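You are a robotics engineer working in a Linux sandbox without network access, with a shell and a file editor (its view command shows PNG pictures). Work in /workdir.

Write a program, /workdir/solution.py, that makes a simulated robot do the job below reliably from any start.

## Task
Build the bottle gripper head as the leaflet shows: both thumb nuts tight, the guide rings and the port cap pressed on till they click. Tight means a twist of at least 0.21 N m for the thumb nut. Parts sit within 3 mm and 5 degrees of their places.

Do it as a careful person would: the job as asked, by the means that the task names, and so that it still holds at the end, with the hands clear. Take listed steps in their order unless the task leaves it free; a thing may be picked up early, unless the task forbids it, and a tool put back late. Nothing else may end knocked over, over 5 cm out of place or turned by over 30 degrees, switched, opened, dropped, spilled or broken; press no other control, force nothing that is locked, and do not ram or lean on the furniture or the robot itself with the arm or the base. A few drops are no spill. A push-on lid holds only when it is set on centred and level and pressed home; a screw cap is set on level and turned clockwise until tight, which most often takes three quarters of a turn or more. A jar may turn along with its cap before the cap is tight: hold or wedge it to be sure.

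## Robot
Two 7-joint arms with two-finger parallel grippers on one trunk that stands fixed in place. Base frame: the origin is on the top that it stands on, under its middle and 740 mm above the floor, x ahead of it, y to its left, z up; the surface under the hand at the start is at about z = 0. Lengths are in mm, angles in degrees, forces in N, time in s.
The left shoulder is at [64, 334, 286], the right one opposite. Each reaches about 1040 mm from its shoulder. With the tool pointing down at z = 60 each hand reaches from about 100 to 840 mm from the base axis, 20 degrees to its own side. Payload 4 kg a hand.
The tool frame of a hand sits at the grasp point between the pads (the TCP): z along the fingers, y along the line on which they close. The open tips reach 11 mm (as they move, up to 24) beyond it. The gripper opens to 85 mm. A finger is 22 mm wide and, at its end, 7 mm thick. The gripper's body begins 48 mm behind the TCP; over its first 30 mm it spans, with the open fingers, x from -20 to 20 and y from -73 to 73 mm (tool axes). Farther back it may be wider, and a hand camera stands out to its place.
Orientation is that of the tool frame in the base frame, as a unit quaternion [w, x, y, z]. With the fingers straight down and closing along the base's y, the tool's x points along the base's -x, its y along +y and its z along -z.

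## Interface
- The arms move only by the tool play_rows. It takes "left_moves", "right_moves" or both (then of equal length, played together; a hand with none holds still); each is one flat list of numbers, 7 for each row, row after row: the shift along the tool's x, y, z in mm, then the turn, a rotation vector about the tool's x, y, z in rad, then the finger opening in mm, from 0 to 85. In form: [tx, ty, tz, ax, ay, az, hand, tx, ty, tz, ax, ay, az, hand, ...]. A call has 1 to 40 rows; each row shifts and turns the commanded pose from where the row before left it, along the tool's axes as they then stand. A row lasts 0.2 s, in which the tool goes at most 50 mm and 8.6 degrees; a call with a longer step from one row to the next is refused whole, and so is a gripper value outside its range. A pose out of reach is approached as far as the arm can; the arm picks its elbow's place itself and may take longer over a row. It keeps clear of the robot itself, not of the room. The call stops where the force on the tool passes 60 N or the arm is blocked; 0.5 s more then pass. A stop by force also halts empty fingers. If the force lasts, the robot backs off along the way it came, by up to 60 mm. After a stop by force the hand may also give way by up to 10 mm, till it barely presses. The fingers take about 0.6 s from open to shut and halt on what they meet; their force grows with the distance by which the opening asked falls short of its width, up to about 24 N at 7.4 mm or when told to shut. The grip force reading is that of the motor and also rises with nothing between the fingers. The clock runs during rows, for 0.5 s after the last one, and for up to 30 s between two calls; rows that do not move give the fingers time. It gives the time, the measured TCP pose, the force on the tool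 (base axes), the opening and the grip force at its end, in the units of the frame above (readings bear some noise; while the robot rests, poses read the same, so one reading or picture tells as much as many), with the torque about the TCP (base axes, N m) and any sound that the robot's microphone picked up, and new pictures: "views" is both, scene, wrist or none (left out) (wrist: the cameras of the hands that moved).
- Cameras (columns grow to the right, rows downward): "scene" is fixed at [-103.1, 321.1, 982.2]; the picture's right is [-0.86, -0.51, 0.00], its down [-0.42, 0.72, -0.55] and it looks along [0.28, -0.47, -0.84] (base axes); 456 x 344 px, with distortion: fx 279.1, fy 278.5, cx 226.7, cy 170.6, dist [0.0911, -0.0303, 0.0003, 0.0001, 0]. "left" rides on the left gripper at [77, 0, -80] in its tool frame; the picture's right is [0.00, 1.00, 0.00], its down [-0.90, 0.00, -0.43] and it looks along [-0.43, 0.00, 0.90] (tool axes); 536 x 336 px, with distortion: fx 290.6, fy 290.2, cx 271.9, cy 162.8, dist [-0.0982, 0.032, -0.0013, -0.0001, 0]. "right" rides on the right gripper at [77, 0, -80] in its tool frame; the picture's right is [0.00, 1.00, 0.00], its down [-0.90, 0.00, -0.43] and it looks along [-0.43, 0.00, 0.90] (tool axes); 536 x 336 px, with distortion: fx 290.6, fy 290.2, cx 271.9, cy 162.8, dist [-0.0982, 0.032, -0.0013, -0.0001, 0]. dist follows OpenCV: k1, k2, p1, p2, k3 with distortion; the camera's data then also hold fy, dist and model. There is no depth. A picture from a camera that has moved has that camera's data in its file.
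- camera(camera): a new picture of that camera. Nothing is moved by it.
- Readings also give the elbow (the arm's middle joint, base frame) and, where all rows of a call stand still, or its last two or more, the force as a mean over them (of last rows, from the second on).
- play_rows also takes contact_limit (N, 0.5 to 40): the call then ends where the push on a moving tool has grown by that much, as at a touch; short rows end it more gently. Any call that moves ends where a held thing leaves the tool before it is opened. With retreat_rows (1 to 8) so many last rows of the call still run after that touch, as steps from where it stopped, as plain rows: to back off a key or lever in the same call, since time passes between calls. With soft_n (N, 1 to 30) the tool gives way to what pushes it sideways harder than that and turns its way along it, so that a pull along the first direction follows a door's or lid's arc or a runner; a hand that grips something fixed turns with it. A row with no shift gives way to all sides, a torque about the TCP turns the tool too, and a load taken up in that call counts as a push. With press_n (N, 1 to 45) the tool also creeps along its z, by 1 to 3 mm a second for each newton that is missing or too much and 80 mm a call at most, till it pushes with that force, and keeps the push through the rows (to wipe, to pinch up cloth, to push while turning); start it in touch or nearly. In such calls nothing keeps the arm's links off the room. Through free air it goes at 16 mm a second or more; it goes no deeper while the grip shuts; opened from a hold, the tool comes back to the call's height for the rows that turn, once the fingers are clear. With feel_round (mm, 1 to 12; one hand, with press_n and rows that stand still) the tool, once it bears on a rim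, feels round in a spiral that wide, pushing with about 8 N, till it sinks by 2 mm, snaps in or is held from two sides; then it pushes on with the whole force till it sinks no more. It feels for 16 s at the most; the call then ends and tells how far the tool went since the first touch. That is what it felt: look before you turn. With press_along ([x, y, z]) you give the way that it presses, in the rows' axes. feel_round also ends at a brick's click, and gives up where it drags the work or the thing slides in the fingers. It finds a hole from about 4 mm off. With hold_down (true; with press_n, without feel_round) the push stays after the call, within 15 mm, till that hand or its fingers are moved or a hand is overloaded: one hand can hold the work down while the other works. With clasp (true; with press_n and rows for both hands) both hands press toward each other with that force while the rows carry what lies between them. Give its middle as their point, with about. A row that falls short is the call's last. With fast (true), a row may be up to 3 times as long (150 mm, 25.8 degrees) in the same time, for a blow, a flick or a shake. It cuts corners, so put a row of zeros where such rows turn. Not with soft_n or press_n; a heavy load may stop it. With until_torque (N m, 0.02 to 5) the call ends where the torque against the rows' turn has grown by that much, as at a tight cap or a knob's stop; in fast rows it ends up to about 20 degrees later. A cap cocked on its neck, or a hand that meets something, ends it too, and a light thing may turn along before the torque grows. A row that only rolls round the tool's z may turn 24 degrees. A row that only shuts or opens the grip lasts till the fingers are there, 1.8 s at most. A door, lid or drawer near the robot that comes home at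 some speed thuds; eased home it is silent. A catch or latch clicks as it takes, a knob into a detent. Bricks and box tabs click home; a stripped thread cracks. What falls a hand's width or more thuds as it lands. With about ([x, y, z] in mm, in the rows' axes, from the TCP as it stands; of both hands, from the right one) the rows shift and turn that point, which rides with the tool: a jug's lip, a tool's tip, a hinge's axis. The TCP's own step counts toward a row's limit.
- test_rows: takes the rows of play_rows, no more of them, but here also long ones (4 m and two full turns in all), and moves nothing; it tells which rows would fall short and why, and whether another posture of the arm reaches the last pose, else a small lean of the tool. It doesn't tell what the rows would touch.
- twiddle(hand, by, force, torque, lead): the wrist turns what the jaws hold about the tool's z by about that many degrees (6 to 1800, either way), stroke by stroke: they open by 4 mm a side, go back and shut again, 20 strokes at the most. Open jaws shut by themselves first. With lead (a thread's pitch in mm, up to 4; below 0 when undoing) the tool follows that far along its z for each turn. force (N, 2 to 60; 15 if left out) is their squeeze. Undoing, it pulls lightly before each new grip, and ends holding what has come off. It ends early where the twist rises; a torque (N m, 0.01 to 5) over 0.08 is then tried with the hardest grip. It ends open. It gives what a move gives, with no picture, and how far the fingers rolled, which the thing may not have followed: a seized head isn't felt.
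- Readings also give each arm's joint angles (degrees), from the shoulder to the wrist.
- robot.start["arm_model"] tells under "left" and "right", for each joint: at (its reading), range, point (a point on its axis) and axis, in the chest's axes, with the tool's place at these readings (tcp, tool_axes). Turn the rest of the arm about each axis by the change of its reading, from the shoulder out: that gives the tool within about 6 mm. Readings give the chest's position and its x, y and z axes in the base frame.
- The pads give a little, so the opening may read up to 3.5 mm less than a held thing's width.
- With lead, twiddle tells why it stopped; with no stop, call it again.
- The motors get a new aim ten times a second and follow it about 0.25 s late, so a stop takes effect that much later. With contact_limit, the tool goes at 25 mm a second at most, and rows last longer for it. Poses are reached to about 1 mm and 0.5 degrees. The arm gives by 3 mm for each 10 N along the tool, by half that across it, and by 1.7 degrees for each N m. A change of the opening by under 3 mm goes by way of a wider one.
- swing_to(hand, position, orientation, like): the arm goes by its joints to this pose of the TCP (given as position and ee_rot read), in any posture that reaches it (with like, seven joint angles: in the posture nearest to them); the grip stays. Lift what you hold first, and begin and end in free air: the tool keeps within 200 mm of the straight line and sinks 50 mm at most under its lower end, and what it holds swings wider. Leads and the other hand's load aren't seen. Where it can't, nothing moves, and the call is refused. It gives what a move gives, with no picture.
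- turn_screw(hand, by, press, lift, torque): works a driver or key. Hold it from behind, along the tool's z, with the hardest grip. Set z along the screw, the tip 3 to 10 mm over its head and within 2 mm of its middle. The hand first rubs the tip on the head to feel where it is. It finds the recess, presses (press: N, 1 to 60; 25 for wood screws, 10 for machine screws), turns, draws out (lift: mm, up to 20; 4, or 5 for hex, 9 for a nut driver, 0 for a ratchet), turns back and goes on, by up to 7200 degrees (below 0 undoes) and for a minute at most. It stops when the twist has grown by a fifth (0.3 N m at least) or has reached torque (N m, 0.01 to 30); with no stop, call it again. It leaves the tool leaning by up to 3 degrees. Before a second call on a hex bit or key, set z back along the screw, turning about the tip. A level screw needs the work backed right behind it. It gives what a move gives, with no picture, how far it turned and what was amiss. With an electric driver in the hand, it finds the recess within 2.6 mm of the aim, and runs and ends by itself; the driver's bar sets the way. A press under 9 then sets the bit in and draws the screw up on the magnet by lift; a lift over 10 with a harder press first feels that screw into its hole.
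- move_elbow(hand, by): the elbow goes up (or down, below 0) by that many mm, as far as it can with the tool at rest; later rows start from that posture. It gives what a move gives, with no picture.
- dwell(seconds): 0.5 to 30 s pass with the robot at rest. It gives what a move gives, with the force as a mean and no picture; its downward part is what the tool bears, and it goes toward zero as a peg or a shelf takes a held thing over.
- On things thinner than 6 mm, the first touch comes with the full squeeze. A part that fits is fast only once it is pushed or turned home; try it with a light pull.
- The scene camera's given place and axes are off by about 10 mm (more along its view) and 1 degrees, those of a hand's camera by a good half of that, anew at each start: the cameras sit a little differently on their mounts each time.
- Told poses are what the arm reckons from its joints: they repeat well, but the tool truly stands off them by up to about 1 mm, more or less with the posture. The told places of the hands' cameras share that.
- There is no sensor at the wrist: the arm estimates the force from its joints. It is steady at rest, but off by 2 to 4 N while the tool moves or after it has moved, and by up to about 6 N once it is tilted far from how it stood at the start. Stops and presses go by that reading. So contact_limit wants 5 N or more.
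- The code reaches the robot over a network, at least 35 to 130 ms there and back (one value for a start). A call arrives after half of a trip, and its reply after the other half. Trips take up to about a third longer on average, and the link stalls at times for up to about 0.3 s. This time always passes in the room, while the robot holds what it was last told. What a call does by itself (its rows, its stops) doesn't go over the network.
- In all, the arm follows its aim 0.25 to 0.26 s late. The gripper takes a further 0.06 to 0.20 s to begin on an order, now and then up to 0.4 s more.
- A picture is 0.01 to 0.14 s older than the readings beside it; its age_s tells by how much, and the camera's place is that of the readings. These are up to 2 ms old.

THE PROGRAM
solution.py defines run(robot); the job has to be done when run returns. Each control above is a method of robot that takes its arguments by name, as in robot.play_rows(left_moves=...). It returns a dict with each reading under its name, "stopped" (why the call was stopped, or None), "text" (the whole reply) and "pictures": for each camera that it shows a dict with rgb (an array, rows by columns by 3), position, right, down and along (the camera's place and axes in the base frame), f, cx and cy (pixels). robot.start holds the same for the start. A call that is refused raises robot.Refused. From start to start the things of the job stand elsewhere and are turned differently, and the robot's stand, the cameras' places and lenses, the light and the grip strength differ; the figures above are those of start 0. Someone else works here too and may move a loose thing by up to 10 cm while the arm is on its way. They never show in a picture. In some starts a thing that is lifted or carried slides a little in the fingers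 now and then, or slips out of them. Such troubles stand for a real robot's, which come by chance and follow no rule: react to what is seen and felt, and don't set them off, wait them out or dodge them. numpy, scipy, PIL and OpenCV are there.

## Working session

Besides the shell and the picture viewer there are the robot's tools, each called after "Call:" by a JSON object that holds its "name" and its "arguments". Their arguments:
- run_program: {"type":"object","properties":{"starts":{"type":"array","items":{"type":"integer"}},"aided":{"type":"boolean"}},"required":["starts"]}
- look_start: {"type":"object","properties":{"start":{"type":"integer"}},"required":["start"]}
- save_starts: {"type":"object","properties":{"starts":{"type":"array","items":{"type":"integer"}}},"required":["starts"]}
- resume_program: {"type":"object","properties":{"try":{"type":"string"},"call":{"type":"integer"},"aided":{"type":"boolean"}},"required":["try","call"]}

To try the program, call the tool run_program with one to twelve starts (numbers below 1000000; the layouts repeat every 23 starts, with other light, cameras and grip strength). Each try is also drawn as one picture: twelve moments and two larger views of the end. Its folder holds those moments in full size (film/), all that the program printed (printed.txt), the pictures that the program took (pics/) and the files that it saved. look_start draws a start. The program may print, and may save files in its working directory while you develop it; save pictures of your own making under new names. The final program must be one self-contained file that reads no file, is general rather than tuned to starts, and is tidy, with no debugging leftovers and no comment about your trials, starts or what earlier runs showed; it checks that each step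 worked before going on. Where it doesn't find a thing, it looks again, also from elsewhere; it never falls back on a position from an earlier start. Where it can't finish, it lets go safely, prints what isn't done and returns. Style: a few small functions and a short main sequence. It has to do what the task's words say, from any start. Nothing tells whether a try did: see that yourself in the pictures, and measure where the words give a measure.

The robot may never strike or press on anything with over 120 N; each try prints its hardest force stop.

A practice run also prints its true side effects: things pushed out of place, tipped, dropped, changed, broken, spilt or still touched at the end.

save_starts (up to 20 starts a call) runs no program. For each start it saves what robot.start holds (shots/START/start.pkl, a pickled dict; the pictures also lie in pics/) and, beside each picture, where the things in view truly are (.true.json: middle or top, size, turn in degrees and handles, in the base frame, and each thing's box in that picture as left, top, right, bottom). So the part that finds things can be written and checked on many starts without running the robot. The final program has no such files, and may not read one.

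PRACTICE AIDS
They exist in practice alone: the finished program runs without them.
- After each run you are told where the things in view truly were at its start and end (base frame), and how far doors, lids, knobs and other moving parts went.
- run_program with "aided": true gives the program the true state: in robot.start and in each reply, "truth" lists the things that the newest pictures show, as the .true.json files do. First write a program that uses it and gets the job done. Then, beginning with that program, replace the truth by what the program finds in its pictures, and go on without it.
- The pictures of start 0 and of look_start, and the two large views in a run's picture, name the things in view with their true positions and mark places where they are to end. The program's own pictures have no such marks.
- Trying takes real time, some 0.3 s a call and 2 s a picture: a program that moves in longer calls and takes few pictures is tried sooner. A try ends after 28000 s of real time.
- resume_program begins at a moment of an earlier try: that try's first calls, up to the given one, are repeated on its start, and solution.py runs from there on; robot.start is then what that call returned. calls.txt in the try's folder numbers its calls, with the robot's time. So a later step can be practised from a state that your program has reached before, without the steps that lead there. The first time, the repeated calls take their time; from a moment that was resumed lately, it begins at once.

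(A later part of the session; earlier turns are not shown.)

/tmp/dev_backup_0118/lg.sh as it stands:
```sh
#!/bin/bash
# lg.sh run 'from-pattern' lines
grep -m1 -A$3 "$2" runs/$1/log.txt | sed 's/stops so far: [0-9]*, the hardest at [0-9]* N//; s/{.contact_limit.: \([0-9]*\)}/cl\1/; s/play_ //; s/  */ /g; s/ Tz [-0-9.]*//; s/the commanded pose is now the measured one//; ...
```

```bash
cd /workdir; cat dev/p7_job.py
```

```text
# ---------------------------------------------------------------- choosing grips

MARGIN, HOVER = 10.0, 70.0
BRUSH = 1.7  # the finger tips go this much lower for the thin plate, so that they brush the table
THREAD_PITCH, THREAD_LENGTH = 1.25, 8.0
SLIDES = (0, 0), (50, 0), (-50, 0), (0, 22), (0, -22)
STEEP, ASLANT = (0, 7, -7, 14, -14, 22, -22), (33, -33, 45, -45)
PITCHES = {1: (STEEP, ASLANT), 0: (ASLANT, (70, -70)), -1: (ASLANT, (0,))}  # by way up: the plain ones, the others


def grips(part, plain):
    """Ways to hold a part, as (cost, the part in the tool frame). The plain ones are central. They lean little if
    the part is upright; if not, they hold it aslant, so that the hand can give it a quarter turn."""
    kind, way_up, found = part.kind, part.way_up(), []
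    offsets = {PLATE: [(41, 0), (-41, 0)], GUIDE: [(7.5, 0), (-7.5, 0), (0, 19.2), (0, -19.2)]}.get(kind, [(7.5, 0), (-7.5, 0)])
    upright = max(kind.grip - kind.width / 2 * abs(part.R[2, 1]), 1.2 - max(part.p[2], 0))
    lowest = {1: upright, 0: max(kind.grip - 5, 2), -1: 2}[way_up]
    for pitch in PITCHES[way_up][0] + PITCHES[way_up][1] * (not plain):
        R, lean = facing(0, pitch).T, np.radians(pitch)
        for extra, (x, y) in enumerate([(np.clip(pitch / 2, -5, 5), 0)] + offsets * (way_up > 0 and not plain)):
            height = (2 if y else lowest) + 11 * abs(np.sin(lean))
            if kind is PLATE or height - x * np.tan(lean) < kind.height - (4 if way_up else 3):
                grip = kind.at(tip_reach(kind.width - 2 * abs(y)) * UP - R @ [x, y, height], R)
                cost = (pitch / (8 if kind is PLATE else 20)) ** 2 if way_up > 0 else 3 + abs(abs(pitch) - 45) / 10
                found.append((cost + min(extra, 1), grip.flipped() if way_up < 0 else grip))
    return found


def grip_width(grip):
    """The opening of a grip: across the part, or, off its middle, across its wall."""
    return grip.kind.width - 2 * abs(grip.p[1])


def levelled(part):
    """A part's pose; the plate's without its roll."""
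    if part.kind is not PLATE:
        return part
    yaw, nose, _ = Rotation.from_matrix(part.R).as_euler('ZYX', degrees=True)
    return part.at(part.p, turn('ZY', yaw, nose))


def above(spot):
    """Where a part is brought before it is lowered onto a spot: the fingers may reach below the plate."""
    return spot.at(spot.p + 12 * UP * (spot.kind is PLATE), spot.R)


def posed(spots, way_up):
    """Upright spots, with the part turned this way up."""
    if way_up == 0:
        return [spot.kind.lying(spot.p, yaw) for i, spot in enumerate(spots) for yaw in 45 * i + np.arange(0, 360, 90)]
    return [spot if way_up > 0 else spot.flipped() for spot in spots]


def hand_poses(grip, goal, spins):
    """The tool poses that have a gripped part at `goal`, spun about its axis by each of `spins`."""
    R = goal.R @ turn('z', spins) @ grip.R.T
    return goal.p - R @ grip.p, R


def best_way(scene, arm, p, R, rise, slides, *fingers, **things):
    """For each tool pose: the cost of getting between it and the open, and the sideways slide that this begins
    with. `slides` are the choices, along the tool's x and y."""
    slides = np.array([unit(R @ [x, y, 0] * [1, 1, 0]) * np.hypot(x, y) + 3 * UP * bool(x or y) for x, y in slides])
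    home = (arm.shoulder - p) * [1, 1, 0]
    home *= np.maximum(1 - 330 / np.linalg.norm(home, axis=1, keepdims=True), 0)
    offsets = np.array([share * slides + UP for share in (0, 0.3)] + [slides + z * UP for z in (1, 12, 28, rise / 2, rise)]
                       + [slides + (rise + 100) * UP + share * home for share in (0.3, 0.6)])
    risks = scene.risk(arm, (p + offsets).reshape(-1, 3), np.tile(R, (offsets[..., 0, 0].size, 1, 1)), *fingers, **things)
    risks = risks.reshape(offsets.shape[:-1])
    costs = risks[:-2].mean(0) + np.minimum(risks[-2:].sum(0), 4) + 3 * (np.arange(len(slides)) > 0)[:, None]
    return costs.min(0), slides[costs.argmin(0), np.arange(len(p))]


# ---------------------------------------------------------------- the job

SURVEY = [(-25, 400, 470, 180, -45), (-55, 400, 480, 180, -15), (-45, 420, 420, 255, 0), (-20, 380, 450, 180, -15),
          (-10, 400, 430, 95, 0), (25, 330, 480, 180, -20), (65, 380, 470, 180, -8), (100, 330, 450, 130, -5)]


class Job:
    """One arm works at a time; the other waits, turned outward."""

    def __init__(self, robot):
        self.arms, self.scene, self.views = [Arm(robot, 'left'), Arm(robot, 'right')], Scene(), []
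        self.busy, self.whim, self.missing, self.hunches = self.arms[1], 0.0, None, []

    def survey(self):
        """Looks over the table with both hands, and again from other stances until the manifold shows."""
        for nudge in (0, 12, -12):
            stops = np.array(SURVEY) + [nudge, 0, 0, 0, 0]
            for arm in self.arms:
                arm.line(arm.hand.p + [-20, 0, max(370 - arm.hand.p[2], 0)])
            left, right = self.arms
            right.swing(right.mirrored(*stops[-1]))
            left.swing(left.mirrored(*stops[0]))
            self.scene, self.views = Scene(), []
            self.take_in(np.vstack([self.sweep(left, stops), self.sweep(right, stops[::-1])]))
            if self.scene.head:
                return
        raise DeadEnd('the manifold was not found')

    def sweep(self, arm, stops):
        """Takes a picture at each stop and corrects the camera by them. Returns the details that they share."""
        for stop in stops:
            with contextlib.suppress(Trouble):
                arm.follow([arm.mirrored(*stop)])
            self.views.append(arm.picture())
        return calibrate(self.views[-len(stops):])

    def take_in(self, details):
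        scene = self.scene
        scene.fixed += filter(None, [find_leaflet(self.views, details)])
        views = [view.without(scene.fixed) for view in self.views]
        head, share = find_manifold(views)
        if share > 0.3:
            scene.head = head
            scene.note_plate(views)
            scene.uneven = scene.stock(PLATE)
            for view in views:
                scene.carve(view)
            scene.note(self.views, 8)

    def travel(self, arm, p, R, opening=None):
        """Takes an arm to a pose. Fingers that are to change their opening travel at the narrower one."""
        if self.busy is not arm:
            self.park()
            self.busy = arm
        if opening and opening < arm.opening:
            arm.set_fingers(opening)
        arm.follow(self.scene.route(arm, p, R))
        if opening and opening > arm.opening:
            arm.set_fingers(opening)

    def park(self):
        self.travel(self.busy, *self.busy.pose(self.busy.mirrored(90, 360, 400, 180, 0)))

    def look(self, arm):
        self.views.append(arm.picture())
        self.scene.carve(self.views[-1])
        return self.views[-1]

    def look_at(self, spot):
        """Looks at a spot from a direction that is safe, clear, new and otherwise left to chance."""
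        scene, R = self.scene, facing(*np.mgrid[0:360:20, -25:30:15].reshape(2, -1))
        sights = R @ [0.3, 0, -0.95] * np.linspace(30, 330, 16)[:, None, None] + spot
        hidden = np.min([thing.distance(sights) for thing in scene.fixed + scene.loose + [scene.head]], (0, 1)) < 5
        stale = np.linalg.norm(sights[-1] - self.views[-1].eye, axis=1) < 130
        p = sights[-1] - R @ [77, 0, -80]
        costs = np.array([scene.risk(arm, p, R, 85) + (arm is not self.busy) for arm in self.arms])
        costs += 4 * hidden + 3 * stale + 2 * RANDOM.random(len(p))
        side, i = np.unravel_index(costs.argmin(), costs.shape)
        if np.isinf(costs.min()):
            raise Trouble('a spot cannot be looked at')
        self.travel(self.arms[side], p[i], R[i], 85)
        return self.look(self.arms[side])

    def search(self, kind, spots, looks=1):
        """Looks at one spot after another until there is one more part of this kind. Tells whether there is."""
        scene, known = self.scene, len(self.scene.stock(kind))
        for spot in spots:
            with contextlib.suppress(Trouble):
                views = [self.look_at(spot * [1, 1, 0]) for _ in range(looks)]
                scene.note(views, 4, kind, middle=spot[:2], half=(300, 300))
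                if kind is PLATE:
                    scene.note_plate(views, (5, 25, 50))
            if len(scene.stock(kind)) > known:
                return True
        return False

    def find(self, kind):
        """Searches for a part: where one went missing or half showed, under the plate, and all over the table."""
        scene = self.scene
        views = [view.without(scene.fixed + scene.loose + [scene.head]) for view in self.views[:2 * len(SURVEY)]]
        faint = [] if kind is PLATE else sorted(find_parts(views, kind, 8), key=lambda hit: -hit[1])
        hunches = self.hunches[:-3:-1] + [part for part, _ in faint if scene.clutter_at(part.p) > 0][:2]
        if self.search(kind, [part.p for part in hunches]):
            return
        for plate in scene.stock(PLATE) * (kind is RING):
            self.hunches.append(plate)
            self.move(*self.plan([plate], None, 0))
            if self.search(kind, plate.world([[0, 0, 0], [-120, 0, 0], [120, 0, 0]])):
                return
        spots = np.mgrid[-100:700:250, -750:751:250, 0:1].reshape(3, -1).T
        if not self.search(kind, 2 * sorted(spots, key=lambda spot: np.linalg.norm(spot - scene.head.p))):
            raise DeadEnd(f'no {kind.name} was found within reach')

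    def best_pose(self, arm, grip, goal, rise, taken=None, sliding=False):
        """The safest way for an arm to put a gripped part at `goal`, or to take it (`taken`) from there. Returns the
        cost, the tool's pose, and the slides on the way in and on the way out."""
        p, R = hand_poses(grip, goal, grip.kind.spins)
        slides, width = SLIDES if sliding else SLIDES[:1], grip_width(grip)
        cost, way_in = best_way(self.scene, arm, p, R, rise, slides[:3], width + MARGIN, without=taken)
        way_out = way_in
        if taken:
            leaving, way_out = best_way(self.scene, arm, p + 2 * UP, R, rise, slides, width, grip, without=taken)
            cost += leaving / 4
        cost += self.whim * RANDOM.random(len(p)) + angle_between(arm.hand.R, R) / 900
        i = cost.argmin()
        return cost[i], Thing(None, p[i], R[i]), way_in[i], way_out[i]

    def costs(self, choices, *goal):
        """For each arm and grip, the cost of its best pose."""
        return np.array([[cost / 2 + self.best_pose(arm, grip, *goal)[0] + 0.2 * (arm is not self.busy)
                          for cost, grip in choices] for arm in self.arms]) + self.whim * RANDOM.random(len(choices))

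    def free_spots(self, part, goal):
        """A few places on bare table, between a part and its goal, where the part has room."""
        scene, kind, chosen = self.scene, part.kind, []
        spots = [kind.at([x, y, 0], turn('z', yaw)) for x in range(160, 561, 40)
                 for y in range(-400, 401, 40) for yaw in ((0, 45, 90, 135) if kind is PLATE else (0,))]
        skins = np.array([spot.world(kind.skin) for spot in spots])
        things = scene.fixed + scene.loose + scene.uneven + [scene.head]
        room = np.min([thing.distance(skins + z * UP) for thing in things for z in (0, 25)], (0, 2))
        bare = np.all([scene.clutter_at(skins + shift).max(1) == 0 for shift in [0, *circle(15, 0, 4)]], 0)
        ranks = [np.linalg.norm(spot.p - (part.p + goal.p) / 2) - 6 * min(gap, 50) for spot, gap in zip(spots, room)]
        for i in np.argsort(ranks):
            if bare[i] and room[i] > 12 and all(np.linalg.norm(spots[i].p - other.p) > 110 for other in chosen):
                chosen.append(spots[i])
        return chosen[:5]

    def relays(self, part, goal, rise):
        """Spots on the table where a part is upright, nearer to upright or at least has room, each with the cost of
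        going on from there."""
        places, again = self.free_spots(part, goal or part), grips(part.kind.at([0, 0, 0]), False)
        onward = self.costs(again, goal, rise) if goal else 0
        for way_up in range(part.way_up(), min(part.way_up() + 2, 2)):
            for spot in posed(places, way_up):
                taking = self.costs(again if way_up > 0 else grips(spot, True), spot, HOVER, part)
                yield spot, 2 + np.min(taking + (onward if way_up > 0 else 20 - 20 * way_up))

    def options(self, part, goal, rise, plain, relay):
        """Moves for one part, as (cost, part, arm, grip, spot)."""
        choices, ways = grips(part, plain), []
        taking = self.costs(choices, levelled(part), HOVER, part, not plain)
        possible = np.isfinite(taking).any(0)
        choices, taking = list(itertools.compress(choices, possible)), taking[:, possible]
        if choices and relay:
            ways = [(taking + self.costs(choices, above(spot), HOVER, part) + onward, spot)
                    for spot, onward in self.relays(part, goal, rise)]
        elif choices and goal and part.R[2, 2] > np.cos(np.radians(6)):
            ways = [(taking + self.costs(choices, goal, rise), None)]
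        for costs, spot in ways:
            arm, choice = np.unravel_index(costs.argmin(), costs.shape)
            yield costs.min(), part, self.arms[arm], choices[choice][1], spot

    def plan(self, parts, goal, rise):
        """The next move toward having one of these parts at `goal`: (part, arm, grip, spot). With a spot, the part
        is to be set down there: for another grip, or because it is in the way. Without a goal, it is only moved aside."""
        best = (np.inf,)
        for plain, relay, good_enough in ((True, False, 3 - 2 * self.whim), (False, False, 5), (False, True, np.inf)):
            options = [option for part in parts for option in self.options(part, goal, rise, plain, relay)]
            best = min([best, *options], key=lambda option: option[0])
            if best[0] < good_enough:
                return best[1:]
        in_the_way = [other for other in self.scene.loose
                      if goal and other not in parts and other.distance(np.array([part.middle() for part in parts])).min() < 60]
        if in_the_way:
            return self.plan(in_the_way, None, 0)
        raise Trouble(f'a {parts[0].kind.name} cannot be gripped where it is', parts[0])

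    def confirm(self, arm, part):
        """Looks at a part from close by and returns it as it is seen there."""
        scene, kind, view = self.scene, part.kind, self.look(arm)
        scene.forget(part)
        scene.note([view], 3, None if part.way_up() > 0 else kind, middle=part.p[:2], half=(150, 150))
        if any(abs(other.way_up()) != abs(part.way_up()) for other in scene.alike(part)):
            raise Trouble(f'a {kind.name} is not the way up that it seemed')
        scene.forget(part)
        if kind is PLATE:
            seen, share = fit_plate(part, [view], [1.5, 1.5, 0.5, 1, 0.3, 0.5])
        else:
            seen, share = fit_round(part, [view], 1.5)
            share = max(share, likeness(seen, view) + 0.2)
        if share < 0.42:
            raise Trouble(f'a {kind.name} is no longer where it was seen', part)
        scene.loose.append(seen)
        return seen

    def pick(self, part, arm, grip):
        kind, width = part.kind, grip_width(grip)
        _, hand, way_in, way_out = self.best_pose(arm, grip, levelled(part), HOVER, part, True)
        self.travel(arm, hand.p + way_in + HOVER * UP, hand.R, width + MARGIN)
        seen = self.confirm(arm, part)
        hand = hand.within(levelled(part)).out_of(levelled(seen))
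        if np.isinf(self.scene.risk(arm, hand.p[None] + UP, hand.R[None], width + MARGIN, without=seen)):
            raise Trouble(f'there is no room to grip a {kind.name}')
        self.scene.loose.remove(seen)
        limit = 8 + 4 * min(self.whim, 2)
        arm.line(hand.p + (way_in if way_in.any() else HOVER / 2 * UP), hand.R, contact_limit=limit + 2)
        if arm.line(hand.p - BRUSH * (kind is PLATE) * UP, hand.R, contact_limit=limit) < 2.5:
            arm.set_fingers(0)
        if abs(arm.width - width) < 3:
            arm.held = seen.within(arm.hand)
            arm.held.p[1] = grip.p[1]
        else:
            arm.set_fingers(width + MARGIN)
        slide = way_out if arm.held else way_in
        if slide.any():
            arm.line(hand.p + slide, hand.R, contact_limit=15)
        arm.line(hand.p + slide + HOVER * UP, hand.R, step=25)
        if not arm.held:
            raise Trouble(f'the fingers did not get a {kind.name}', seen)

    def check_grip(self, arm, view):
        """Measures how the held part sits, in case it has slid."""
        part = arm.held.out_of(arm.hand)
        seen, share = fit(part, [view], [2, 2, 2, 2, 2, 0.5 * (part.kind is PLATE)])
        if share > 0.5 and np.abs(seen.world(part.kind.skin) - part.world(part.kind.skin)).max() > 3:
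            arm.held = seen.within(arm.hand)

    def set_down(self, arm, spots):
        """Sets the held part down on the safest of these spots."""
        grip = levelled(arm.held.out_of(arm.hand)).within(arm.hand)
        ways = [(*self.best_pose(arm, grip, above(spot), HOVER, spot)[:2], spot) for spot in spots]
        cost, hand, spot = min(ways, key=lambda way: way[0], default=(np.inf, None, None))
        if np.isinf(cost):
            raise Trouble(f'there is no room to set a {grip.kind.name} down')
        self.travel(arm, hand.p + HOVER * UP, hand.R)
        arm.line(hand.p + 8 * UP, hand.R, contact_limit=10)
        arm.line(hand.p + spot.p - above(spot).p - UP, hand.R, step=4, contact_limit=6)
        if arm.hand.p[2] > hand.p[2] + 7 + 4 * self.whim:
            arm.line(hand.p + HOVER * UP, hand.R, step=25)
            self.scene.uneven.append(spot)
            raise Trouble(f'something is in the way of setting a {grip.kind.name} down')
        self.let_go(arm)
        self.scene.loose.append(spot)

    def empty_hand(self):
        arm = self.busy
        if arm.held:
            part = arm.held.out_of(arm.hand)
            self.set_down(arm, posed(self.free_spots(part, part), -arm.held.way_up()))

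    def let_go(self, arm):
        arm.set_fingers(arm.width + MARGIN)
        arm.line(arm.hand.p + HOVER * UP, step=25)

    def seat(self, kind, seat):
        return kind.at(self.scene.head.world(seat + kind.short * UP), self.scene.head.R)

    def measure_head(self, view):
        head, share = fit(self.scene.head, [view], [1, 1, 0, 0, 0, 0.2])
        if share > 0.3:
            self.scene.head = head

    def insert(self, arm, seat):
        kind = arm.held.kind
        gap = kind.entry - seat[2] - kind.short
        cost, hand, *_ = self.best_pose(arm, arm.held, self.seat(kind, seat), gap + 55)
        p, R = hand.p, hand.R
        if not np.isfinite(cost):
            raise Trouble(f'a {kind.name} cannot be fitted as it is held')
        looks = p + (gap + 55) * UP + np.outer([90, -90, 0] if kind is PLATE else [0], R[:, 1])
        risks = self.scene.risk(arm, looks, np.array([R] * len(looks)), arm.width, arm.held)
        self.travel(arm, looks[np.argmin(risks + 5 * (np.arange(len(looks)) == 2))], R)
        view = arm.picture()
        self.check_grip(arm, view)
        self.measure_head(view.without([arm.held.out_of(arm.hand)]))
        places, axes = hand_poses(arm.held, self.seat(kind, seat), np.arange(0, 360, 180 if kind is PLATE else 1))
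        p, R = (poses[angle_between(R, axes).argmin()] for poses in (places, axes))
        for height in (30, 4, 4):
            arm.line(p + (gap + height) * UP, R)
        down, home, arm.clicked = (-UP @ R).tolist(), p[2] + np.clip(gap / 2, 2.5, 4), False
        arm.line(p - 12 * UP, R, step=4, contact_limit=8)
        if arm.hand.p[2] > home and not arm.clicked:
            arm.play(rest=3, press_n=10, press_along=down, feel_round=3)
            arm.line(arm.hand.p - (arm.hand.p[2] - p[2] + 12) * UP, step=4, contact_limit=8)
        if kind.clicks and not arm.clicked:
            arm.play(rest=8, press_n=25, press_along=down)
        if not (arm.clicked if kind.clicks else arm.hand.p[2] <= home):
            arm.line(p + (gap + 55) * UP, R, step=20)
            if kind.clicks and any(lost.kind is kind for lost in self.hunches):
                arm.held = arm.held.flipped()  # it may have landed upside down, which looks much the same
            raise Trouble(f'a {kind.name} did not go on')
        self.let_go(arm)

    def shows(self, kind, seat):
        """Whether a part shows over its seat, from where the hand is or else from other sides."""
        head = self.scene.head
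        for side in range(3):
            view = self.look_at(head.world(seat + kind.height * UP)) if side else self.look(self.busy)
            if presence(view, head, kind, seat) > 0.8:
                return True
        return False

    def rub_down(self, kind, top):
        """Feels with the finger tips for a point on a part's top, and rubs the part down if it is high there. Returns
        how much too high it is then."""
        opening, rise = 16 if kind is PLATE else kind.width - 18, kind.entry + kind.height + 25 - top[2]
        heading, pitch = np.mgrid[0:360:10, -21:22:7].reshape(2, -1)
        R = facing(heading, pitch)
        p = top - tip_reach(opening) * R[:, :, 2] + np.outer(11 * np.abs(np.sin(np.radians(pitch))), UP)
        costs = np.array([best_way(self.scene, arm, p, R, rise, SLIDES[:1], opening)[0] + (arm is not self.busy)
                          + angle_between(arm.hand.R, R) / 900 for arm in self.arms]) + (pitch / 10) ** 2
        if np.isinf(costs.min()):
            raise Trouble(f'there is no room to press a {kind.name} down')
        side, i = np.unravel_index(costs.argmin(), costs.shape)
        arm, p, R = self.arms[side], p[i], R[i]
        self.travel(arm, p + rise * UP, R, opening)
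        arm.line(p - 8 * UP, R, step=4, contact_limit=6)
        if arm.hand.p[2] - p[2] > 3 or kind.clicks and arm.hand.p[2] - p[2] > -3:
            beats = np.linspace(0, 2 * np.pi, 40)
            wiggle = (0 if kind.clicks else 2.5) * np.c_[np.sin(4 * beats), np.sin(5 * beats), 0 * beats]
            arm.play(arm.hand.p + wiggle, [R] * 40, press_n=25 if kind.clicks else 8, press_along=(-UP @ R).tolist())
        high = arm.hand.p[2] - p[2]
        arm.line(p + rise * UP, R, step=25)
        return high

    def press_home(self, kind, seat):
        """Whether a part is felt at its seat; the plate is felt at both ends."""
        tops = self.scene.head.world([seat + [x, y, kind.height] for x, y in (STUDS if kind is PLATE else [(0, 0)])])
        highs = [self.rub_down(kind, top) for top in tops]
        if max(highs) > 3:
            raise Trouble(f'a {kind.name} sits too high')
        return min(highs) > -3

    def strokes(self, nut):
        """The arm and the tool poses for the longest safe stroke about a nut's axis."""
        spins, options = np.arange(0, -570, -8), []
        for arm, (cost, grip) in itertools.product(self.arms, grips(nut, True)):
            p, R = hand_poses(grip, nut, spins)
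            risks = np.max([self.scene.risk(arm, p + z * UP, R, NUT.width + 12) for z in (1, HOVER)], 0)
            options += [(risks[i:i + rows].max() / 2 + cost + 50 / rows + 0.2 * (arm is not self.busy), arm, grip, spins[i:i + rows])
                        for rows in (26, 18, 12, 7) for i in range(45)]
        cost, *stroke = min(options, key=lambda option: option[0])
        if not np.isfinite(cost):
            raise Trouble('there is no room to turn a thumb nut')
        return stroke

    def tighten(self, seat):
        """Screws a nut down in strokes with the hardest grip. It is tight when it holds so hard that its corners force
        the turning jaws apart, which takes about 0.3 N m."""
        nut = self.seat(NUT, seat)
        arm, grip, spins = self.strokes(nut)
        p, R = hand_poses(grip, nut, spins)
        self.travel(arm, p[0] + HOVER * UP, R[0], NUT.width + 12)
        p, R = hand_poses(grip, fit_round(nut, [arm.picture()], 1)[0], spins)
        holds, travel = 0, THREAD_PITCH * (spins[0] - spins) / 360
        for sunk in np.arange(0, 2 * THREAD_LENGTH, travel[-1]):
            places, widths = p - np.minimum(sunk + travel, THREAD_LENGTH)[:, None] * UP, []
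            if arm.line(places[0], R[0], contact_limit=8) > 3:
                break
            arm.set_fingers(0)
            stops = range(len(R) - 4 * (sunk + travel[-1] > THREAD_LENGTH - 0.5), len(R) + 1)
            for first, last in zip([1, *stops], stops):
                arm.play(places[first:last], R[first:last], start=(places[first - 1], R[first - 1]))
                widths.append(arm.width)
            holds = holds + 1 if np.max(widths - np.minimum.accumulate(widths)) > 0.35 else 0
            arm.set_fingers(NUT.width + 12)
            if holds == 2:
                break
            arm.play(places[::-1], R[::-1], rest=1)
        arm.line(arm.hand.p + HOVER * UP, step=25)
        if holds < 2:
            raise Trouble('a thumb nut does not get tight')

    def move(self, part, arm, grip, spot):
        self.pick(part, arm, grip)
        if spot:
            self.set_down(arm, [spot])

    def fetch(self, kind, seat):
        """Takes a part in hand as its seat needs it, by way of the table if the grip has to be changed."""
        if self.missing:
            lost, self.missing = self.missing, None
            self.hunches.append(lost)
            self.search(lost.kind, 2 * [lost.p], looks=2)
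        for _ in range(6):
            if not self.scene.stock(kind):
                self.find(kind)
            self.move(*self.plan(self.scene.stock(kind), self.seat(kind, seat), kind.entry - seat[2] - kind.short + 55))
            if self.busy.held:
                return
        raise Trouble(f'no grip on a {kind.name} suits its place')

    def put_on(self, kind, seat):
        """Puts a part on the manifold and checks it there. After a mishap it may be there already."""
        self.empty_hand()
        if self.whim and self.shows(kind, seat) and self.press_home(kind, seat):
            self.missing = None
            return
        self.fetch(kind, seat)
        self.insert(self.busy, seat)
        if not (self.press_home if kind is PLATE else self.shows)(kind, seat):
            raise Trouble(f'a {kind.name} is not where it was put', self.seat(kind, seat))

    def persist(self, attempts, step, *arguments):
        """Tries a step until it works, with choices that are more and more left to chance."""
        for attempt in range(attempts):
            self.whim = 0.5 * attempt
            try:
                return step(*arguments)
            except Trouble as trouble:
                print(f'Trouble: {trouble}.')
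                self.missing = trouble.lost or self.missing
        raise DeadEnd('the step was tried in vain')

    def mount(self, kind, seat):
        self.persist(10, self.put_on, kind, seat)
        if kind is NUT:
            self.persist(3, self.tighten, seat)
            seat = seat - THREAD_LENGTH * UP
        self.scene.head.shape = self.scene.head.shape.plus(kind.shape, seat)

    def lower(self):
        """Lets go of a part for which no spot was found, on whatever is under it."""
        arm = self.busy
        if arm.held:
            arm.line(arm.hand.p * [1, 1, 0], contact_limit=6)
            self.let_go(arm)

    def finish(self):
        """Lets go of what is still held and takes the hand out of the way."""
        for step in (self.empty_hand, self.lower, self.park) if self.scene.head else ():
            with contextlib.suppress(Trouble):
                step()


def run(robot):
    job = Job(robot)
    steps = [(kind, seat) for kind in (RING, BELL, PLATE, NUT, LINER, GUIDE, CAP) for seat in kind.seats]
    try:
        job.survey()
        while steps:
            job.mount(*steps[0])
            del steps[0]
    except (Trouble, DeadEnd) as trouble:
        print(f'Stopped: {trouble}. Not done:', ', '.join(kind.name for kind, _ in steps))
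    job.finish()
```

```bash
cd /workdir; cat dev/z_debug.py; cat dev/vlib.py; cat dev/fake.py; cat /tmp/t16.py; dev/lg.sh 035_start71 "MOUNT (port" 90 260
```

```text
# ================= DEV ONLY
import pickle, time, traceback, warnings
warnings.filterwarnings('ignore')
np.set_printoptions(precision=1, suppress=True, linewidth=220)
_LOG = open('log.txt', 'w'); _S = dict(t=0, n=0, pic=0, truth=None, job=None, tag='')
def _log(*a):
    print('%6.1f' % _S['t'], *a, file=_LOG, flush=True)
def _hpr(R):
    h, p, r = Rotation.from_matrix(R * [-1, 1, -1]).as_euler('ZYX', degrees=True); return np.array([h, -p, r])
def _show(x):
    if isinstance(x, Thing): return f'<{x.kind.name if x.kind else "thing"} {x.p} {Rotation.from_matrix(x.R).as_euler("ZYX", degrees=True)}>'
    if isinstance(x, Kind): return x.name
    if isinstance(x, Arm): return x.side
    if isinstance(x, View): return 'view'
    if isinstance(x, (tuple, list)): return '(' + ', '.join(map(_show, x[:8])) + ')'
    if isinstance(x, np.ndarray) and x.shape == (3, 3) and abs(x).max() < 1.01: return 'hpr' + str(_hpr(x))
    if isinstance(x, np.ndarray) and x.size > 9: return 'arr'
    if isinstance(x, float): return '%.2f' % x
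    return str(x)
class _Spy:
    def __init__(s, robot): s._r = robot; s.start = robot.start; s.Refused = robot.Refused
    def __getattr__(s, name):
        def call(**kw):
            try: d = getattr(s._r, name)(**kw)
            except Exception as e: _log('REFUSED', name, repr(e)[:300]); raise
            _S['n'] += 1; _S['t'] = d.get('t', _S['t']); _S['truth'] = d.get('truth') or _S['truth']; _S['last'] = d
            if name == 'camera': return d
            side = kw.get('hand') or ('left' if 'left_moves' in kw else 'right')
            w, x, y, z = d[side + '_ee_rot']; rows = kw.get(side + '_moves', [])
            extra = [l for l in d['text'].split('\n') if l.strip() and not l.startswith(('left_', 'right_', 'chest', 't:')) and 'joints allow' not in l and 'changed by as much' not in l]
            _log('   #%d' % _S['n'], side[0], name[:5], len(rows) // 7, {k: v for k, v in kw.items() if np.isscalar(v) and k != 'hand'} or '', np.array(d[side + '_position']),
                 _hpr(Rotation.from_quat([x, y, z, w]).as_matrix()), 'w', d[side + '_grip_width'], 'F', np.array(d[side + '_ft_force']), 'Tz', d[side + '_ft_torque'][2],
                 'j3 %.0f' % d[side + '_joint angles'][2], 'f%.0f' % d[side + '_finger_force'], 'STOP' if d['stopped'] else '', ' | '.join(extra)[:330])
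            return d
        return call
def _trace(cls, name):
    f = getattr(cls, name)
    def g(self, *a, **k):
        if name in ('mount', 'pick', 'insert', 'tighten', 'set_down', 'survey', 'search', 'find', 'shows', 'rub_down'): _log(name.upper(), _show(a)); _S['tag'] = name
        c = time.process_time()
        try: r = f(self, *a, **k)
        except (Trouble, DeadEnd) as e: _log('TROUBLE in', name, e); raise
        if name in ('plan', 'search', 'shows', 'rub_down'): _log('  ', name, '->', _show(r), 'cpu %.1f' % (time.process_time() - c))
        return r
    setattr(cls, name, g)
for _n in ('mount', 'pick', 'insert', 'tighten', 'set_down', 'survey', 'plan', 'confirm', 'find', 'search', 'shows', 'rub_down'):
    if hasattr(Job, _n): _trace(Job, _n)
_trace(Scene, 'route')
_fit = fit
def fit(thing, views, spread, masked=True):
    r = _fit(thing, views, spread, masked)
    import sys
    who = sys._getframe(1).f_code.co_name
    if who in ('fit_round', 'fit_plate'): who = sys._getframe(2).f_code.co_name
    if who not in ('<listcomp>', 'likeness', 'find_parts', 'calibrate', 'find_manifold', 'find_plate', 'find_leaflet', 'presence'):
        _log('   fit in', who, _show(thing), 'moved', thing.local(r[0].p), Rotation.from_matrix(thing.R.T @ r[0].R).as_rotvec(degrees=True), 'share %.2f' % r[1])
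    return r
_presence = presence
def presence(*a):
    r = _presence(*a); _log('   presence %.2f' % r); return r
_picture = Arm.picture
def _pic(self):
    v = _picture(self); d = _S['last']; c = self.camera; _S['pic'] += 1; sc = _S['job'].scene
    name = 'v%03d' % _S['pic']; _log('   picture', name, '#%d' % _S['n'], _S['tag'])
    pic = dict(d['pictures'][self.side]); pic['rgb'] = cv2.imencode('.png', pic['rgb'])[1]
    pickle.dump(dict(pic=pic, p=self.hand.p, R=self.hand.R, width=self.width, side=self.side, truth=d.get('truth'), cam=(c.shift, c.twist, c.tint), tag=_S['tag'],
                     held=self.held and (self.held.kind.name, self.held.p, self.held.R), head=sc.head and (sc.head.p, sc.head.R, sc.head.shape.lathes, sc.head.shape.boxes),
                     loose=[(t.kind.name, t.p, t.R) for t in sc.loose], fixed=[(t.p, t.R) for t in sc.fixed[1:]]), open(name + '.pkl', 'wb'))
    return v
Arm.picture = _pic
_init = Job.__init__
def _new(self, robot): _init(self, robot); _S['job'] = self
Job.__init__ = _new
_run = run
def run(robot):
    t0 = time.time()
    try: _run(_Spy(robot))
    except Exception: _log(traceback.format_exc()); print(traceback.format_exc()[-600:])
    print('sim %.0f s, real %.0f s, cpu %.0f s, calls %d' % (_S['t'], time.time() - t0, time.process_time(), _S['n']))
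"""dev helper: loads the program's pieces and stored views"""
import glob, pickle, json, time, sys, os
_src = ''.join(open(f).read() for f in sorted(glob.glob('/workdir/dev/p[0-9]_*.py')))
open('/tmp/_all.py', 'w').write(_src)
exec(compile(_src, '/tmp/_all.py', 'exec'))
np.set_printoptions(precision=2, suppress=True, linewidth=200)
TRUTH = json.load(open('/workdir/dev/truth.json'))
def load(f, cam):
    d = pickle.load(open(f, 'rb')); v = View(d['pic'], cam, Thing(None, d['p'], d['R']), d.get('width', 85.2)); v.name = f.split('/')[-1][:-4]; v.d = d; return v
def camera_from(x):
    c = Camera(); c.shift = np.array(x[:3]); c.twist = Rotation.from_rotvec(x[3:]).as_matrix(); return c
def survey_views(k, cams=None):
    d = glob.glob(f'/workdir/runs/00[678]_start{k}')[0]; cams = cams or [Camera(), Camera()]
    return [[load(f'{d}/s{s}{i}.pkl', c) for i in range(8)] for s, c in zip('lr', cams)]
def overlay(things, v, cell=440, crop=True, gamma=.7, show_mask=None):
    uv = np.vstack([v.project(t.world(t.shape.edges(t.local(v.eye))[0])) for t in things])
    u = uv[(uv[:, 0] > 0) & (uv[:, 0] < 536) & (uv[:, 1] > 0) & (uv[:, 1] < 336)]
    if crop and len(u): c = (u.min(0) + u.max(0)) / 2; z = cell / ((u.max(0) - u.min(0)).max() + 24); size = (cell, cell)
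    else: c = np.array([268, 168]); z = cell / 536; size = (cell, int(336 * z))
    A = np.array([[z, 0, size[0] / 2 - z * c[0]], [0, z, size[1] / 2 - z * c[1]]])
    im = (255 * (v.rgb / 255.) ** gamma).astype(np.uint8)
    if show_mask: im[~v.mask(show_mask), 0] //= 2
    im = cv2.warpAffine(im, A, size, flags=cv2.INTER_CUBIC)
    for p in u: cv2.circle(im, tuple(int(round(a)) for a in A @ [*p, 1]), 1, (0, 255, 255), -1)
    cv2.putText(im, getattr(v, 'name', ''), (2, 12), 0, .45, (255, 0, 0)); return im
def sheet(ims, cols, out='/workdir/view/a.png'):
    ims = list(ims)
    while len(ims) % cols: ims.append(np.zeros_like(ims[0]))
    cv2.imwrite(out, np.vstack([np.hstack(ims[i:i + cols]) for i in range(0, len(ims), cols)])[:, :, ::-1])
KINDS={k.name:k for k in (RING,BELL,NUT,LINER,CAP,GUIDE,PLATE)}
def stored(k):
    S=pickle.load(open('/workdir/dev/cams.pkl','rb')); cams=[]
    for s in 'lr':
        c=Camera(); c.shift,c.twist,c.tint,c.pts=S[k,s]; cams.append(c)
    return cams
def hpr(R): return Rotation.from_matrix(R).as_euler('ZYX',degrees=True)
def vload(f):
    """a view saved by z_debug"""
    d=pickle.load(open(f,'rb')); pic=dict(d['pic']); pic['rgb']=cv2.imdecode(pic['rgb'],1); c=Camera(); c.shift,c.twist,c.tint=d['cam']
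    v=View(pic,c,Thing(None,d['p'],d['R']),d['width']); v.name=f.split('/')[-1][:-4]; v.d=d
    v.held=d['held'] and KINDS[d['held'][0]].at(*d['held'][1:]).out_of(v.hand)
    v.head=d['head'] and Thing(Shape(*d['head'][2:]),*d['head'][:2]); v.loose=[KINDS[n].at(p,R) for n,p,R in d['loose']]
    return v
"""kinematic stand-in robot for planner tests"""
class FakeRobot:
    class Refused(Exception): pass
    def __init__(s):
        s.start={'left_position':[456.6,-54.3,378.1],'left_ee_rot':[0,0,1,0],'left_grip_width':85.,'left_ft_torque':[0,0,0],'right_ft_torque':[0,0,0],'right_position':[435.1,-643.8,310.9],'right_ee_rot':[0,0,1,0],'right_grip_width':85.}
def job_for(k):
    import os
    job=Job(FakeRobot()); f=f'/tmp/scene{k}.pkl'
    cams=stored(k); job.views=sum(survey_views(k,cams),[])
    for a,c in zip(job.arms,cams): a.camera=c
    if os.path.exists(f):
        d=pickle.load(open(f,'rb')); sc=job.scene
        sc.head=Thing(MANIFOLD,*d['head']); sc.fixed+=[Thing(LEAFLET,*x) for x in d['leaf']]; sc.loose=[KINDS[n].at(p,R) for n,p,R in d['loose']]; sc.clutter=d['clutter']
    else:
        job.take_in(np.vstack([c.pts for c in cams])); sc=job.scene
        pickle.dump(dict(head=(sc.head.p,sc.head.R),leaf=[(t.p,t.R) for t in sc.fixed[1:]],loose=[(t.kind.name,t.p,t.R) for t in sc.loose],clutter=sc.clutter),open(f,'wb'))
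    L,R=job.arms; L.hand=Thing(None,*L.pose(L.mirrored(*SURVEY[-1]))); R.hand=Thing(None,*R.pose(R.mirrored(*SURVEY[0]))); job.busy=R
    return job
def job_at(run, n):
    """the scene as it was at a saved picture"""
    k=int(run.split('start')[1])%23; job=job_for(k); v=vload(f'/workdir/runs/{run}/v{n:03d}.pkl'); sc=job.scene
    sc.head,sc.loose=v.head,v.loose; sc.fixed[1:]=[Thing(LEAFLET,*x) for x in v.d['fixed']]
    for a in job.arms: a.hand=Thing(None,*a.pose(a.mirrored(90,360,400,180,0)))
    job.busy=job.arms[v.d['side']=='right']; job.busy.hand=v.hand
    return job,v
def why(sc,arm,p,R,opening,load=None):
    hand=hand_spheres(opening); c=p+hand[:,:3]@R.T; j,l=arm.posture(p[None],R[None])
    names=['head','trunk','mast','leaf'][:2+len(sc.fixed)]+[t.kind.name for t in sc.loose]
    g=[(n,round(float((t.distance(c)-hand[:,3]).min()),1)) for n,t in zip(names,[sc.head,arm.trunk,*sc.fixed,*sc.loose])]
    return [x for x in g if x[1]<6],'links',[round(float(t.distance(l).min()-50)) for t in sc.fixed],'j',j[0].round()
exec(open('dev/vlib.py').read())
ims=[]
for a in sys.argv[1:]:
    r,n=a.split(':'); v=vload(f'runs/{r}/v{int(n):03d}.pkl'); im=v.rgb.copy(); cv2.putText(im,a,(2,12),0,.45,(255,0,0)); ims.append(im)
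sheet(ims,3)
1004.9 MOUNT (port cap, [ 0 -62 34])
1004.9 plan -> (<port cap [ 428.1 -512. 0. ]>, right, <port cap [ 0. 0. 34.8] [180. 0. 180.]>, <port cap [ 400. -280. 0.]>) cpu 44.5
1004.9 PICK (<port cap [ 428.1 -512. 0. ]>, right, <port cap [ 0. 0. 34.8] [180. 0. 180.]>)
1043.5 #462 l 40 [139. 701.1 388.3] [-102.8 -0. 0.3] w 63.5 F [-0.8 -0.3 -0.1] j3 27 f0 
1044.8 #463 l 3 [ 60.5 689.8 400.3] [-89.7 -0. -0.2] w 63.5 F [-0.4 0.4 -0.4] j3 33 f0 
1047.1 #464 r 3 [ 60. -691.4 400.5] [90. 0.2 0.4] w 32.3 F [ 0.8 -1.1 0.6] j3 81 f0 
1050.6 #465 r 14 [ 428.3 -511.1 105.1] [100. 0.1 -0.1] w 32.3 F [ 0.3 -2.4 0.2] j3 121 f0 
1050.6 picture v064 #466 pick
1050.6 fit in confirm <port cap [ 428.1 -512. 0. ]> moved [-0. -1.1 0. ] share 0.71
1052.7 #467 r 1 {'contact_limit': 10.0} [ 427.9 -513.6 69.6] [100. 0.1 -0.1] w 32.3 F [ 1.2 -2. 1.7] j3 125 f0 
1054.6 #468 r 1 {'contact_limit': 8.0} [ 428.2 -513.5 34.3] [100. -0. 0.4] w 32.3 F [ 0.4 -2.3 0.9] j3 130 f0 
1056.2 #469 r 3 [ 428.4 -513.4 35.6] [100. -0. 0.4] w 21.7 F [ 0.8 -2.4 0.5] j3 130 f33 
1057.3 #470 r 3 [ 427.8 -513.4 105.2] [99.9 -0. -0.3] w 21.7 F [-0.1 -1.9 -1.2] j3 121 f34 
1057.3 SET_DOWN (right, (<port cap [ 400. -280. 0.]>))
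1060.2 #471 r 10 [ 399.3 -279.5 104.7] [140.3 0. 0.3] w 21.7 F [-0.1 -0.9 1.2] j3 114 f34 
1063.4 #472 r 2 cl10 [ 400.3 -280.3 49.1] [140.1 -0.2 0.5] w 21.7 F [ 0.4 -2.9 1.2] j3 124 f34 STOP 
1064.4 #473 r 4 cl6 [ 400.6 -280.6 48.7] [139.6 -0.3 0.6] w 21.7 F [ 0. -2.7 -0.1] j3 124 f34 STOP 
1065.5 #474 r 3 [ 400. -280.1 106.7] [140.1 0.2 0.4] w 21.7 F [ 0.1 -2.5 0. ] j3 114 f34 
1065.5 TROUBLE in set_down something is in the way of setting a port cap down
1065.5 SET_DOWN (right, (<port cap [ 400. -360. 0.]>, <port cap [ 400. -240. 0.]>, <port cap [280. -40. 0.]>, <port cap [ 160. -120. 0.]>, <port cap [ 160. -240. 0.]>))
1067.6 #475 r 6 [ 400.6 -360.5 104.5] [130.1 -0.2 0.5] w 21.7 F [ 1.4 -2.7 0.4] j3 115 f34 
1070.6 #476 r 2 cl10 [ 400.3 -359.8 43.9] [130.1 -0.1 0.5] w 21.7 F [ 0.5 -1.5 -0.1] j3 126 f34 
1072.1 #477 r 3 cl6 [ 401. -359.5 36.1] [129.9 0.1 0.4] w 21.7 F [ 0.5 -2.4 1.4] j3 127 f34 STOP 
1073.5 #478 r 3 [ 401. -359.5 36.1] [129.9 0.1 0.4] w 31.5 F [ 0.9 -2.4 1.4] j3 127 f0 
1074.6 #479 r 3 [ 401. -360.2 106.9] [129.9 0. 0.3] w 31.5 F [ 0.8 -2.8 0.8] j3 114 f0 
1074.6 SHOWS (port cap, [ 0 -62 34])
1074.6 picture v065 #480 shows
1074.6 presence 0.00
1079.1 #481 r 19 [ 222.6 -201.1 269.7] [-99.9 20.2 -0.1] w 31.5 F [ 1.4 -0.8 0.1] j3 73 f0 
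1080.8 #482 r 3 [ 222.2 -201. 269.6] [-99.8 19.9 -0.3] w 85.1 F [ 2.1 -1.7 0.3] j3 73 f0 
1080.8 picture v066 #483 shows
1080.8 presence 0.40
1084.3 #484 r 13 [ 242.7 -314.2 288.7] [159.8 5. -0.2] w 85.1 F [ 1.1 -1.2 1.3] j3 50 f0 
1084.3 picture v067 #485 shows
1084.3 presence 0.40
1084.3 shows -> False cpu 0.2
1084.3 plan -> (<port cap [ 400. -360. 0.]>, right, <port cap [ 4.9 0. 35.6] [180. -7. 180.]>, <port cap [280. -40. 0.]>) cpu 55.5
1084.3 PICK (<port cap [ 400. -360. 0.]>, right, <port cap [ 4.9 0. 35.6] [180. -7. 180.]>)
1116.1 #486 r 3 [ 242.7 -314.1 288.7] [159.9 4.9 0. ] w 32.3 F [-0.4 -1.1 0.8] j3 50 f0 
1118.9 #487 r 11 [ 400.2 -359.5 106.1] [-130.1 7. 0.1] w 32.3 F [ 2.2 -1.1 0.3] j3 85 f0 
1118.9 picture v068 #488 pick
1118.9 fit in confirm <port cap [ 400. -360. 0.]> moved [ 1.7 -0.3 0. ] share 0.93
1121.0 #489 r 1 {'contact_limit': 12.0} [ 400.7 -361.6 71.5] [-130.1 6.7 -0.2] w 32.3 F [ 0. -0.3 2. ] j3 89 f0 
1123.0 #490 r 1 {'contact_limit': 10.0} [ 401.6 -360.2 35.6] [-130. 7. 0.3] w 32.3 F [ 1.5 -0.3 1.2] j3 94 f0 
1124.6 #491 r 3 [ 401.4 -360.3 35.5] [-130. 7. 0.3] w 22.0 F [ 1.9 -0.5 1.4] j3 94 f34 
1125.7 #492 r 3 [ 401.9 -360.8 106.5] [-130. 7. -0.1] w 22.0 F [ 0.4 -0.4 -0.8] j3 86 f34 
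1125.7 SET_DOWN (right, (<port cap [280. -40. 0.]>))
1128.4 #493 r 13 [310.8 -72.3 189. ] [-121.3 7.1 -0. ] w 21.7 F [ 0.9 -3.5 0.1] j3 93 f34 right hand out of reach, approached as far as the arm can: row 10 (row 10: joint 1 at its end (1 is at the shoulder); short by 4.0 mm and 0.0 degrees)
1129.2 #494 r 3 [310.4 -72. 188.1] [-121.3 7.1 -0. ] w 21.7 F [ 0.9 -3.1 0.6] j3 93 f34 right hand out of reach, approached as far as the arm can: row 1 (row 1: joint 1 at its end (1 is at the shoulder); short by 31.0 mm and 0.0 degrees)
1130.5 #495 r 4 [309.4 -72.7 340.5] [-121.3 7. -0.1] w 21.7 F [ 0.1 -1. -0.3] j3 82 f34 
1130.5 REFUSED swing_to Refused('it found no way there; nothing moved')
1130.5 TROUBLE in set_down a move was refused (it found no way there; nothing moved)
1130.5 SET_DOWN (right, (<port cap [280. -40. 0.]>, <port cap [160. -80. 0.]>, <port cap [320. 80. 0.]>, <port cap [200. 40. 0.]>, <port cap [440. 80. 0.]>))
1131.9 #496 r 8 [296.2 -52.1 315.8] [-124.4 6.2 -0. ] w 21.7 F [ 0.4 -2.9 0.8] j3 93 f34 right hand out of reach, approached as far as the arm can: row 2 (row 2: joint 1 at its end (1 is at the shoulder); short by 37.0 mm and 3.0 degrees)
1132.6 #497 r 7 [295.2 -50.4 312.8] [-125. 6.2 0. ] w 21.7 F [ 1.6 -2.5 1.2] j3 93 f33 right hand out of reach, approached as far as the arm can: row 1 (row 1: joint 1 at its end (1 is at the shoulder); short by 32.0 mm and 2.0 degrees)
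1133.4 #498 r 1 [295.7 -50.6 340.3] [-125. 6.2 0. ] w 21.7 F [-0.4 -2. -0.7] j3 92 f34 
1133.4 REFUSED swing_to Refused('it found no way there; nothing moved')
1133.4 TROUBLE in set_down a move was refused (it found no way there; nothing moved)
1133.4 SET_DOWN (right, (<port cap [280. -40. 0.]>, <port cap [280. 80. 0.]>, <port cap [160. -40. 0.]>, <port cap [400. 80. 0.]>, <port cap [160. 80. 0.]>))
1134.3 #499 r 8 [297.8 -49. 338.2] [-124.9 5.6 -0.2] w 21.7 F [ 0.3 -2.2 1.4] j3 88 f34 right hand out of reach, approached as far as the arm can: row 1 (row 1: joint 1 at its end (1 is at the shoulder); short by 34.0 mm and 2.0 degrees)
1135.0 #500 r 8 [300.8 -46.9 335. ] [-124.9 5.5 -0. ] w 21.7 F [-0.8 -1.9 1.7] j3 89 f33 right hand out of reach, approached as far as the arm can: row 1 (row 1: joint 1 at its end (1 is at the shoulder); short by 32.0 mm and 2.0 degrees)
1135.8 #501 r 1 [301. -47.2 340.4] [-124.9 5.5 -0.1] w 21.7 F [ 1. -2.2 0.4] j3 88 f34 
1135.8 REFUSED swing_to Refused('it found no way there; nothing moved')
1135.8 TROUBLE in set_down a move was refused (it found no way there; nothing moved)
1135.8 SET_DOWN (right, (<port cap [280. -40. 0.]>, <port cap [320. 80. 0.]>, <port cap [200. 40. 0.]>, <port cap [160. -80. 0.]>, <port cap [440. 80. 0.]>))
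1136.9 #502 r 8 [301.9 -46.9 339.1] [-124.9 5.5 -0.1] w 21.7 F [ 1.9 -2.4 1.5] j3 94 f33 right hand out of reach, approached as far as the arm can: row 1 (row 1: joint 1 at its end (1 is at the shoulder); short by 38.0 mm and 1.0 degrees)
1137.6 #503 r 8 [304.3 -44.6 337.2] [-124.9 4.8 -0.4] w 21.7 F [ 0.2 -3.3 1.1] j3 94 f34 right hand out of reach, approached as far as the arm can: row 1 (row 1: joint 1 at its end (1 is at the shoulder); short by 34.0 mm and 1.0 degrees)
1138.4 #504 r 1 [304. -44.9 340.3] [-124.9 4.8 -0.4] w 21.7 F [ 0.9 -3.2 -0.4] j3 94 f34 
1138.4 REFUSED swing_to Refused('it found no way there; nothing moved')
1138.4 TROUBLE in set_down a move was refused (it found no way there; nothing moved)
1138.4 SET_DOWN (right, (<port cap [280. -40. 0.]>, <port cap [320. 80. 0.]>, <port cap [200. 40. 0.]>, <port cap [160. -80. 0.]>, <port cap [440. 80. 0.]>))
1139.3 #505 r 7 [305.9 -43.6 338.8] [-125.4 4.8 -0.4] w 21.7 F [-0.1 -4. 0.3] j3 94 f34 right hand out of reach, approached as far as the arm can: row 1 (row 1: joint 1 at its end (1 is at the shoulder); short by 37.0 mm and 3.0 degrees)
1140.2 #506 r 7 [306.9 -41.7 333.6] [-125.9 4.2 -0.6] w 21.7 F [ 1.9 -2.1 2.4] j3 89 f34 right hand out of reach, approached as far as the arm can: row 1 (row 1: joint 1 at its end (1 is at the shoulder); short by 33.0 mm and 2.0 degrees)
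1140.9 #507 r 1 [306.8 -41.7 340. ] [-125.9 4.2 -0.6] w 21.7 F [ 0.9 -1.7 0.4] j3 89 f34 
1140.9 REFUSED swing_to Refused('it found no way there; nothing moved')
1140.9 TROUBLE in set_down a move was refused (it found no way there; nothing moved)
1140.9 SET_DOWN (right, (<port cap [280. -40. 0.]>, <port cap [320. 80. 0.]>, <port cap [200. 40. 0.]>, <port cap [160. -80. 0.]>, <port cap [440. 80. 0.]>))
1141.9 #508 r 8 [308.5 -40.4 338.8] [-126.4 4.2 -0.6] w 21.7 F [-0.2 -2.2 0.9] j3 89 f34 right hand out of reach, approached as far as the arm can: row 1 (row 1: joint 1 at its end (1 is at the shoulder); short by 37.0 mm and 4.0 degrees)
1142.6 #509 r 8 [310.2 -39.5 336.9] [-126.3 4.1 -0.7] w 21.7 F [ 0. -1.5 0.7] j3 90 f34 right hand out of reach, approached as far as the arm can: row 1 (row 1: joint 1 at its end (1 is at the shoulder); short by 34.0 mm and 3.0 degrees)
1143.4 #510 r 1 [310.9 -39.3 340.1] [-126.4 4. -0.6] w 21.7 F [ 0.7 -0.8 -0.4] j3 90 f34 
1143.4 REFUSED swing_to Refused('it found no way there; nothing moved')
1143.4 TROUBLE in set_down a move was refused (it found no way there; nothing moved)
1143.4 SET_DOWN (right, (<port cap [280. -40. 0.]>, <port cap [320. 80. 0.]>, <port cap [200. 40. 0.]>, <port cap [160. -80. 0.]>, <port cap [440. 80. 0.]>))
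1144.3 #511 r 11 [312.1 -38.2 339.3] [-127.9 3.7 -0.7] w 21.7 F [ 0.4 -1.2 0. ] j3 91 f34 right hand out of reach, approached as far as the arm can: row 1 (row 1: joint 1 at its end (1 is at the shoulder); short by 18.0 mm and 6.0 degrees)
1145.1 #512 r 8 [312.7 -36.1 336.1] [-128.6 3.1 -1. ] w 21.7 F [ 0.4 -2. 2.4] j3 91 f34 right hand out of reach, approached as far as the arm can: row 1 (row 1: joint 1 at its end (1 is at the shoulder); short by 29.0 mm and 7.0 degrees)
1145.8 #513 r 1 [312.9 -36.9 340. ] [-128.8 3.2 -1. ] w 21.7 F [ 0.5 -1.2 1.3] j3 91 f34 
1145.8 REFUSED swing_to Refused('it found no way there; nothing moved')
1145.8 TROUBLE in set_down a move was refused (it found no way there; nothing moved)
1145.8 SET_DOWN (right, (<port cap [280. -40. 0.]>, <port cap [320. 80. 0.]>, <port cap [200. 40. 0.]>, <port cap [160. -80. 0.]>, <port cap [440. 80. 0.]>))
1146.8 #514 r 6 [310. -35.7 322.4] [-125.7 3.2 -0.9] w 21.7 F [ 0.7 -2.8 0.9] j3 90 f34 right hand out of reach, approached as far as the arm can: row 1 (row 1: joint 1 at its end (1 is at the shoulder); short by 21.0 mm and 4.0 degrees)
1147.5 #515 r 6 [308.6 -37.5 299.2] [-123.1 2.9 -0.7] w 21.7 F [ 1.5 -1.5 2.4] j3 87 f34 right hand out of reach, approached as far as the arm can: row 1 (row 1: joint 1 at its end (1 is at the shoulder); short by 14.0 mm and 2.0 degrees)
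```

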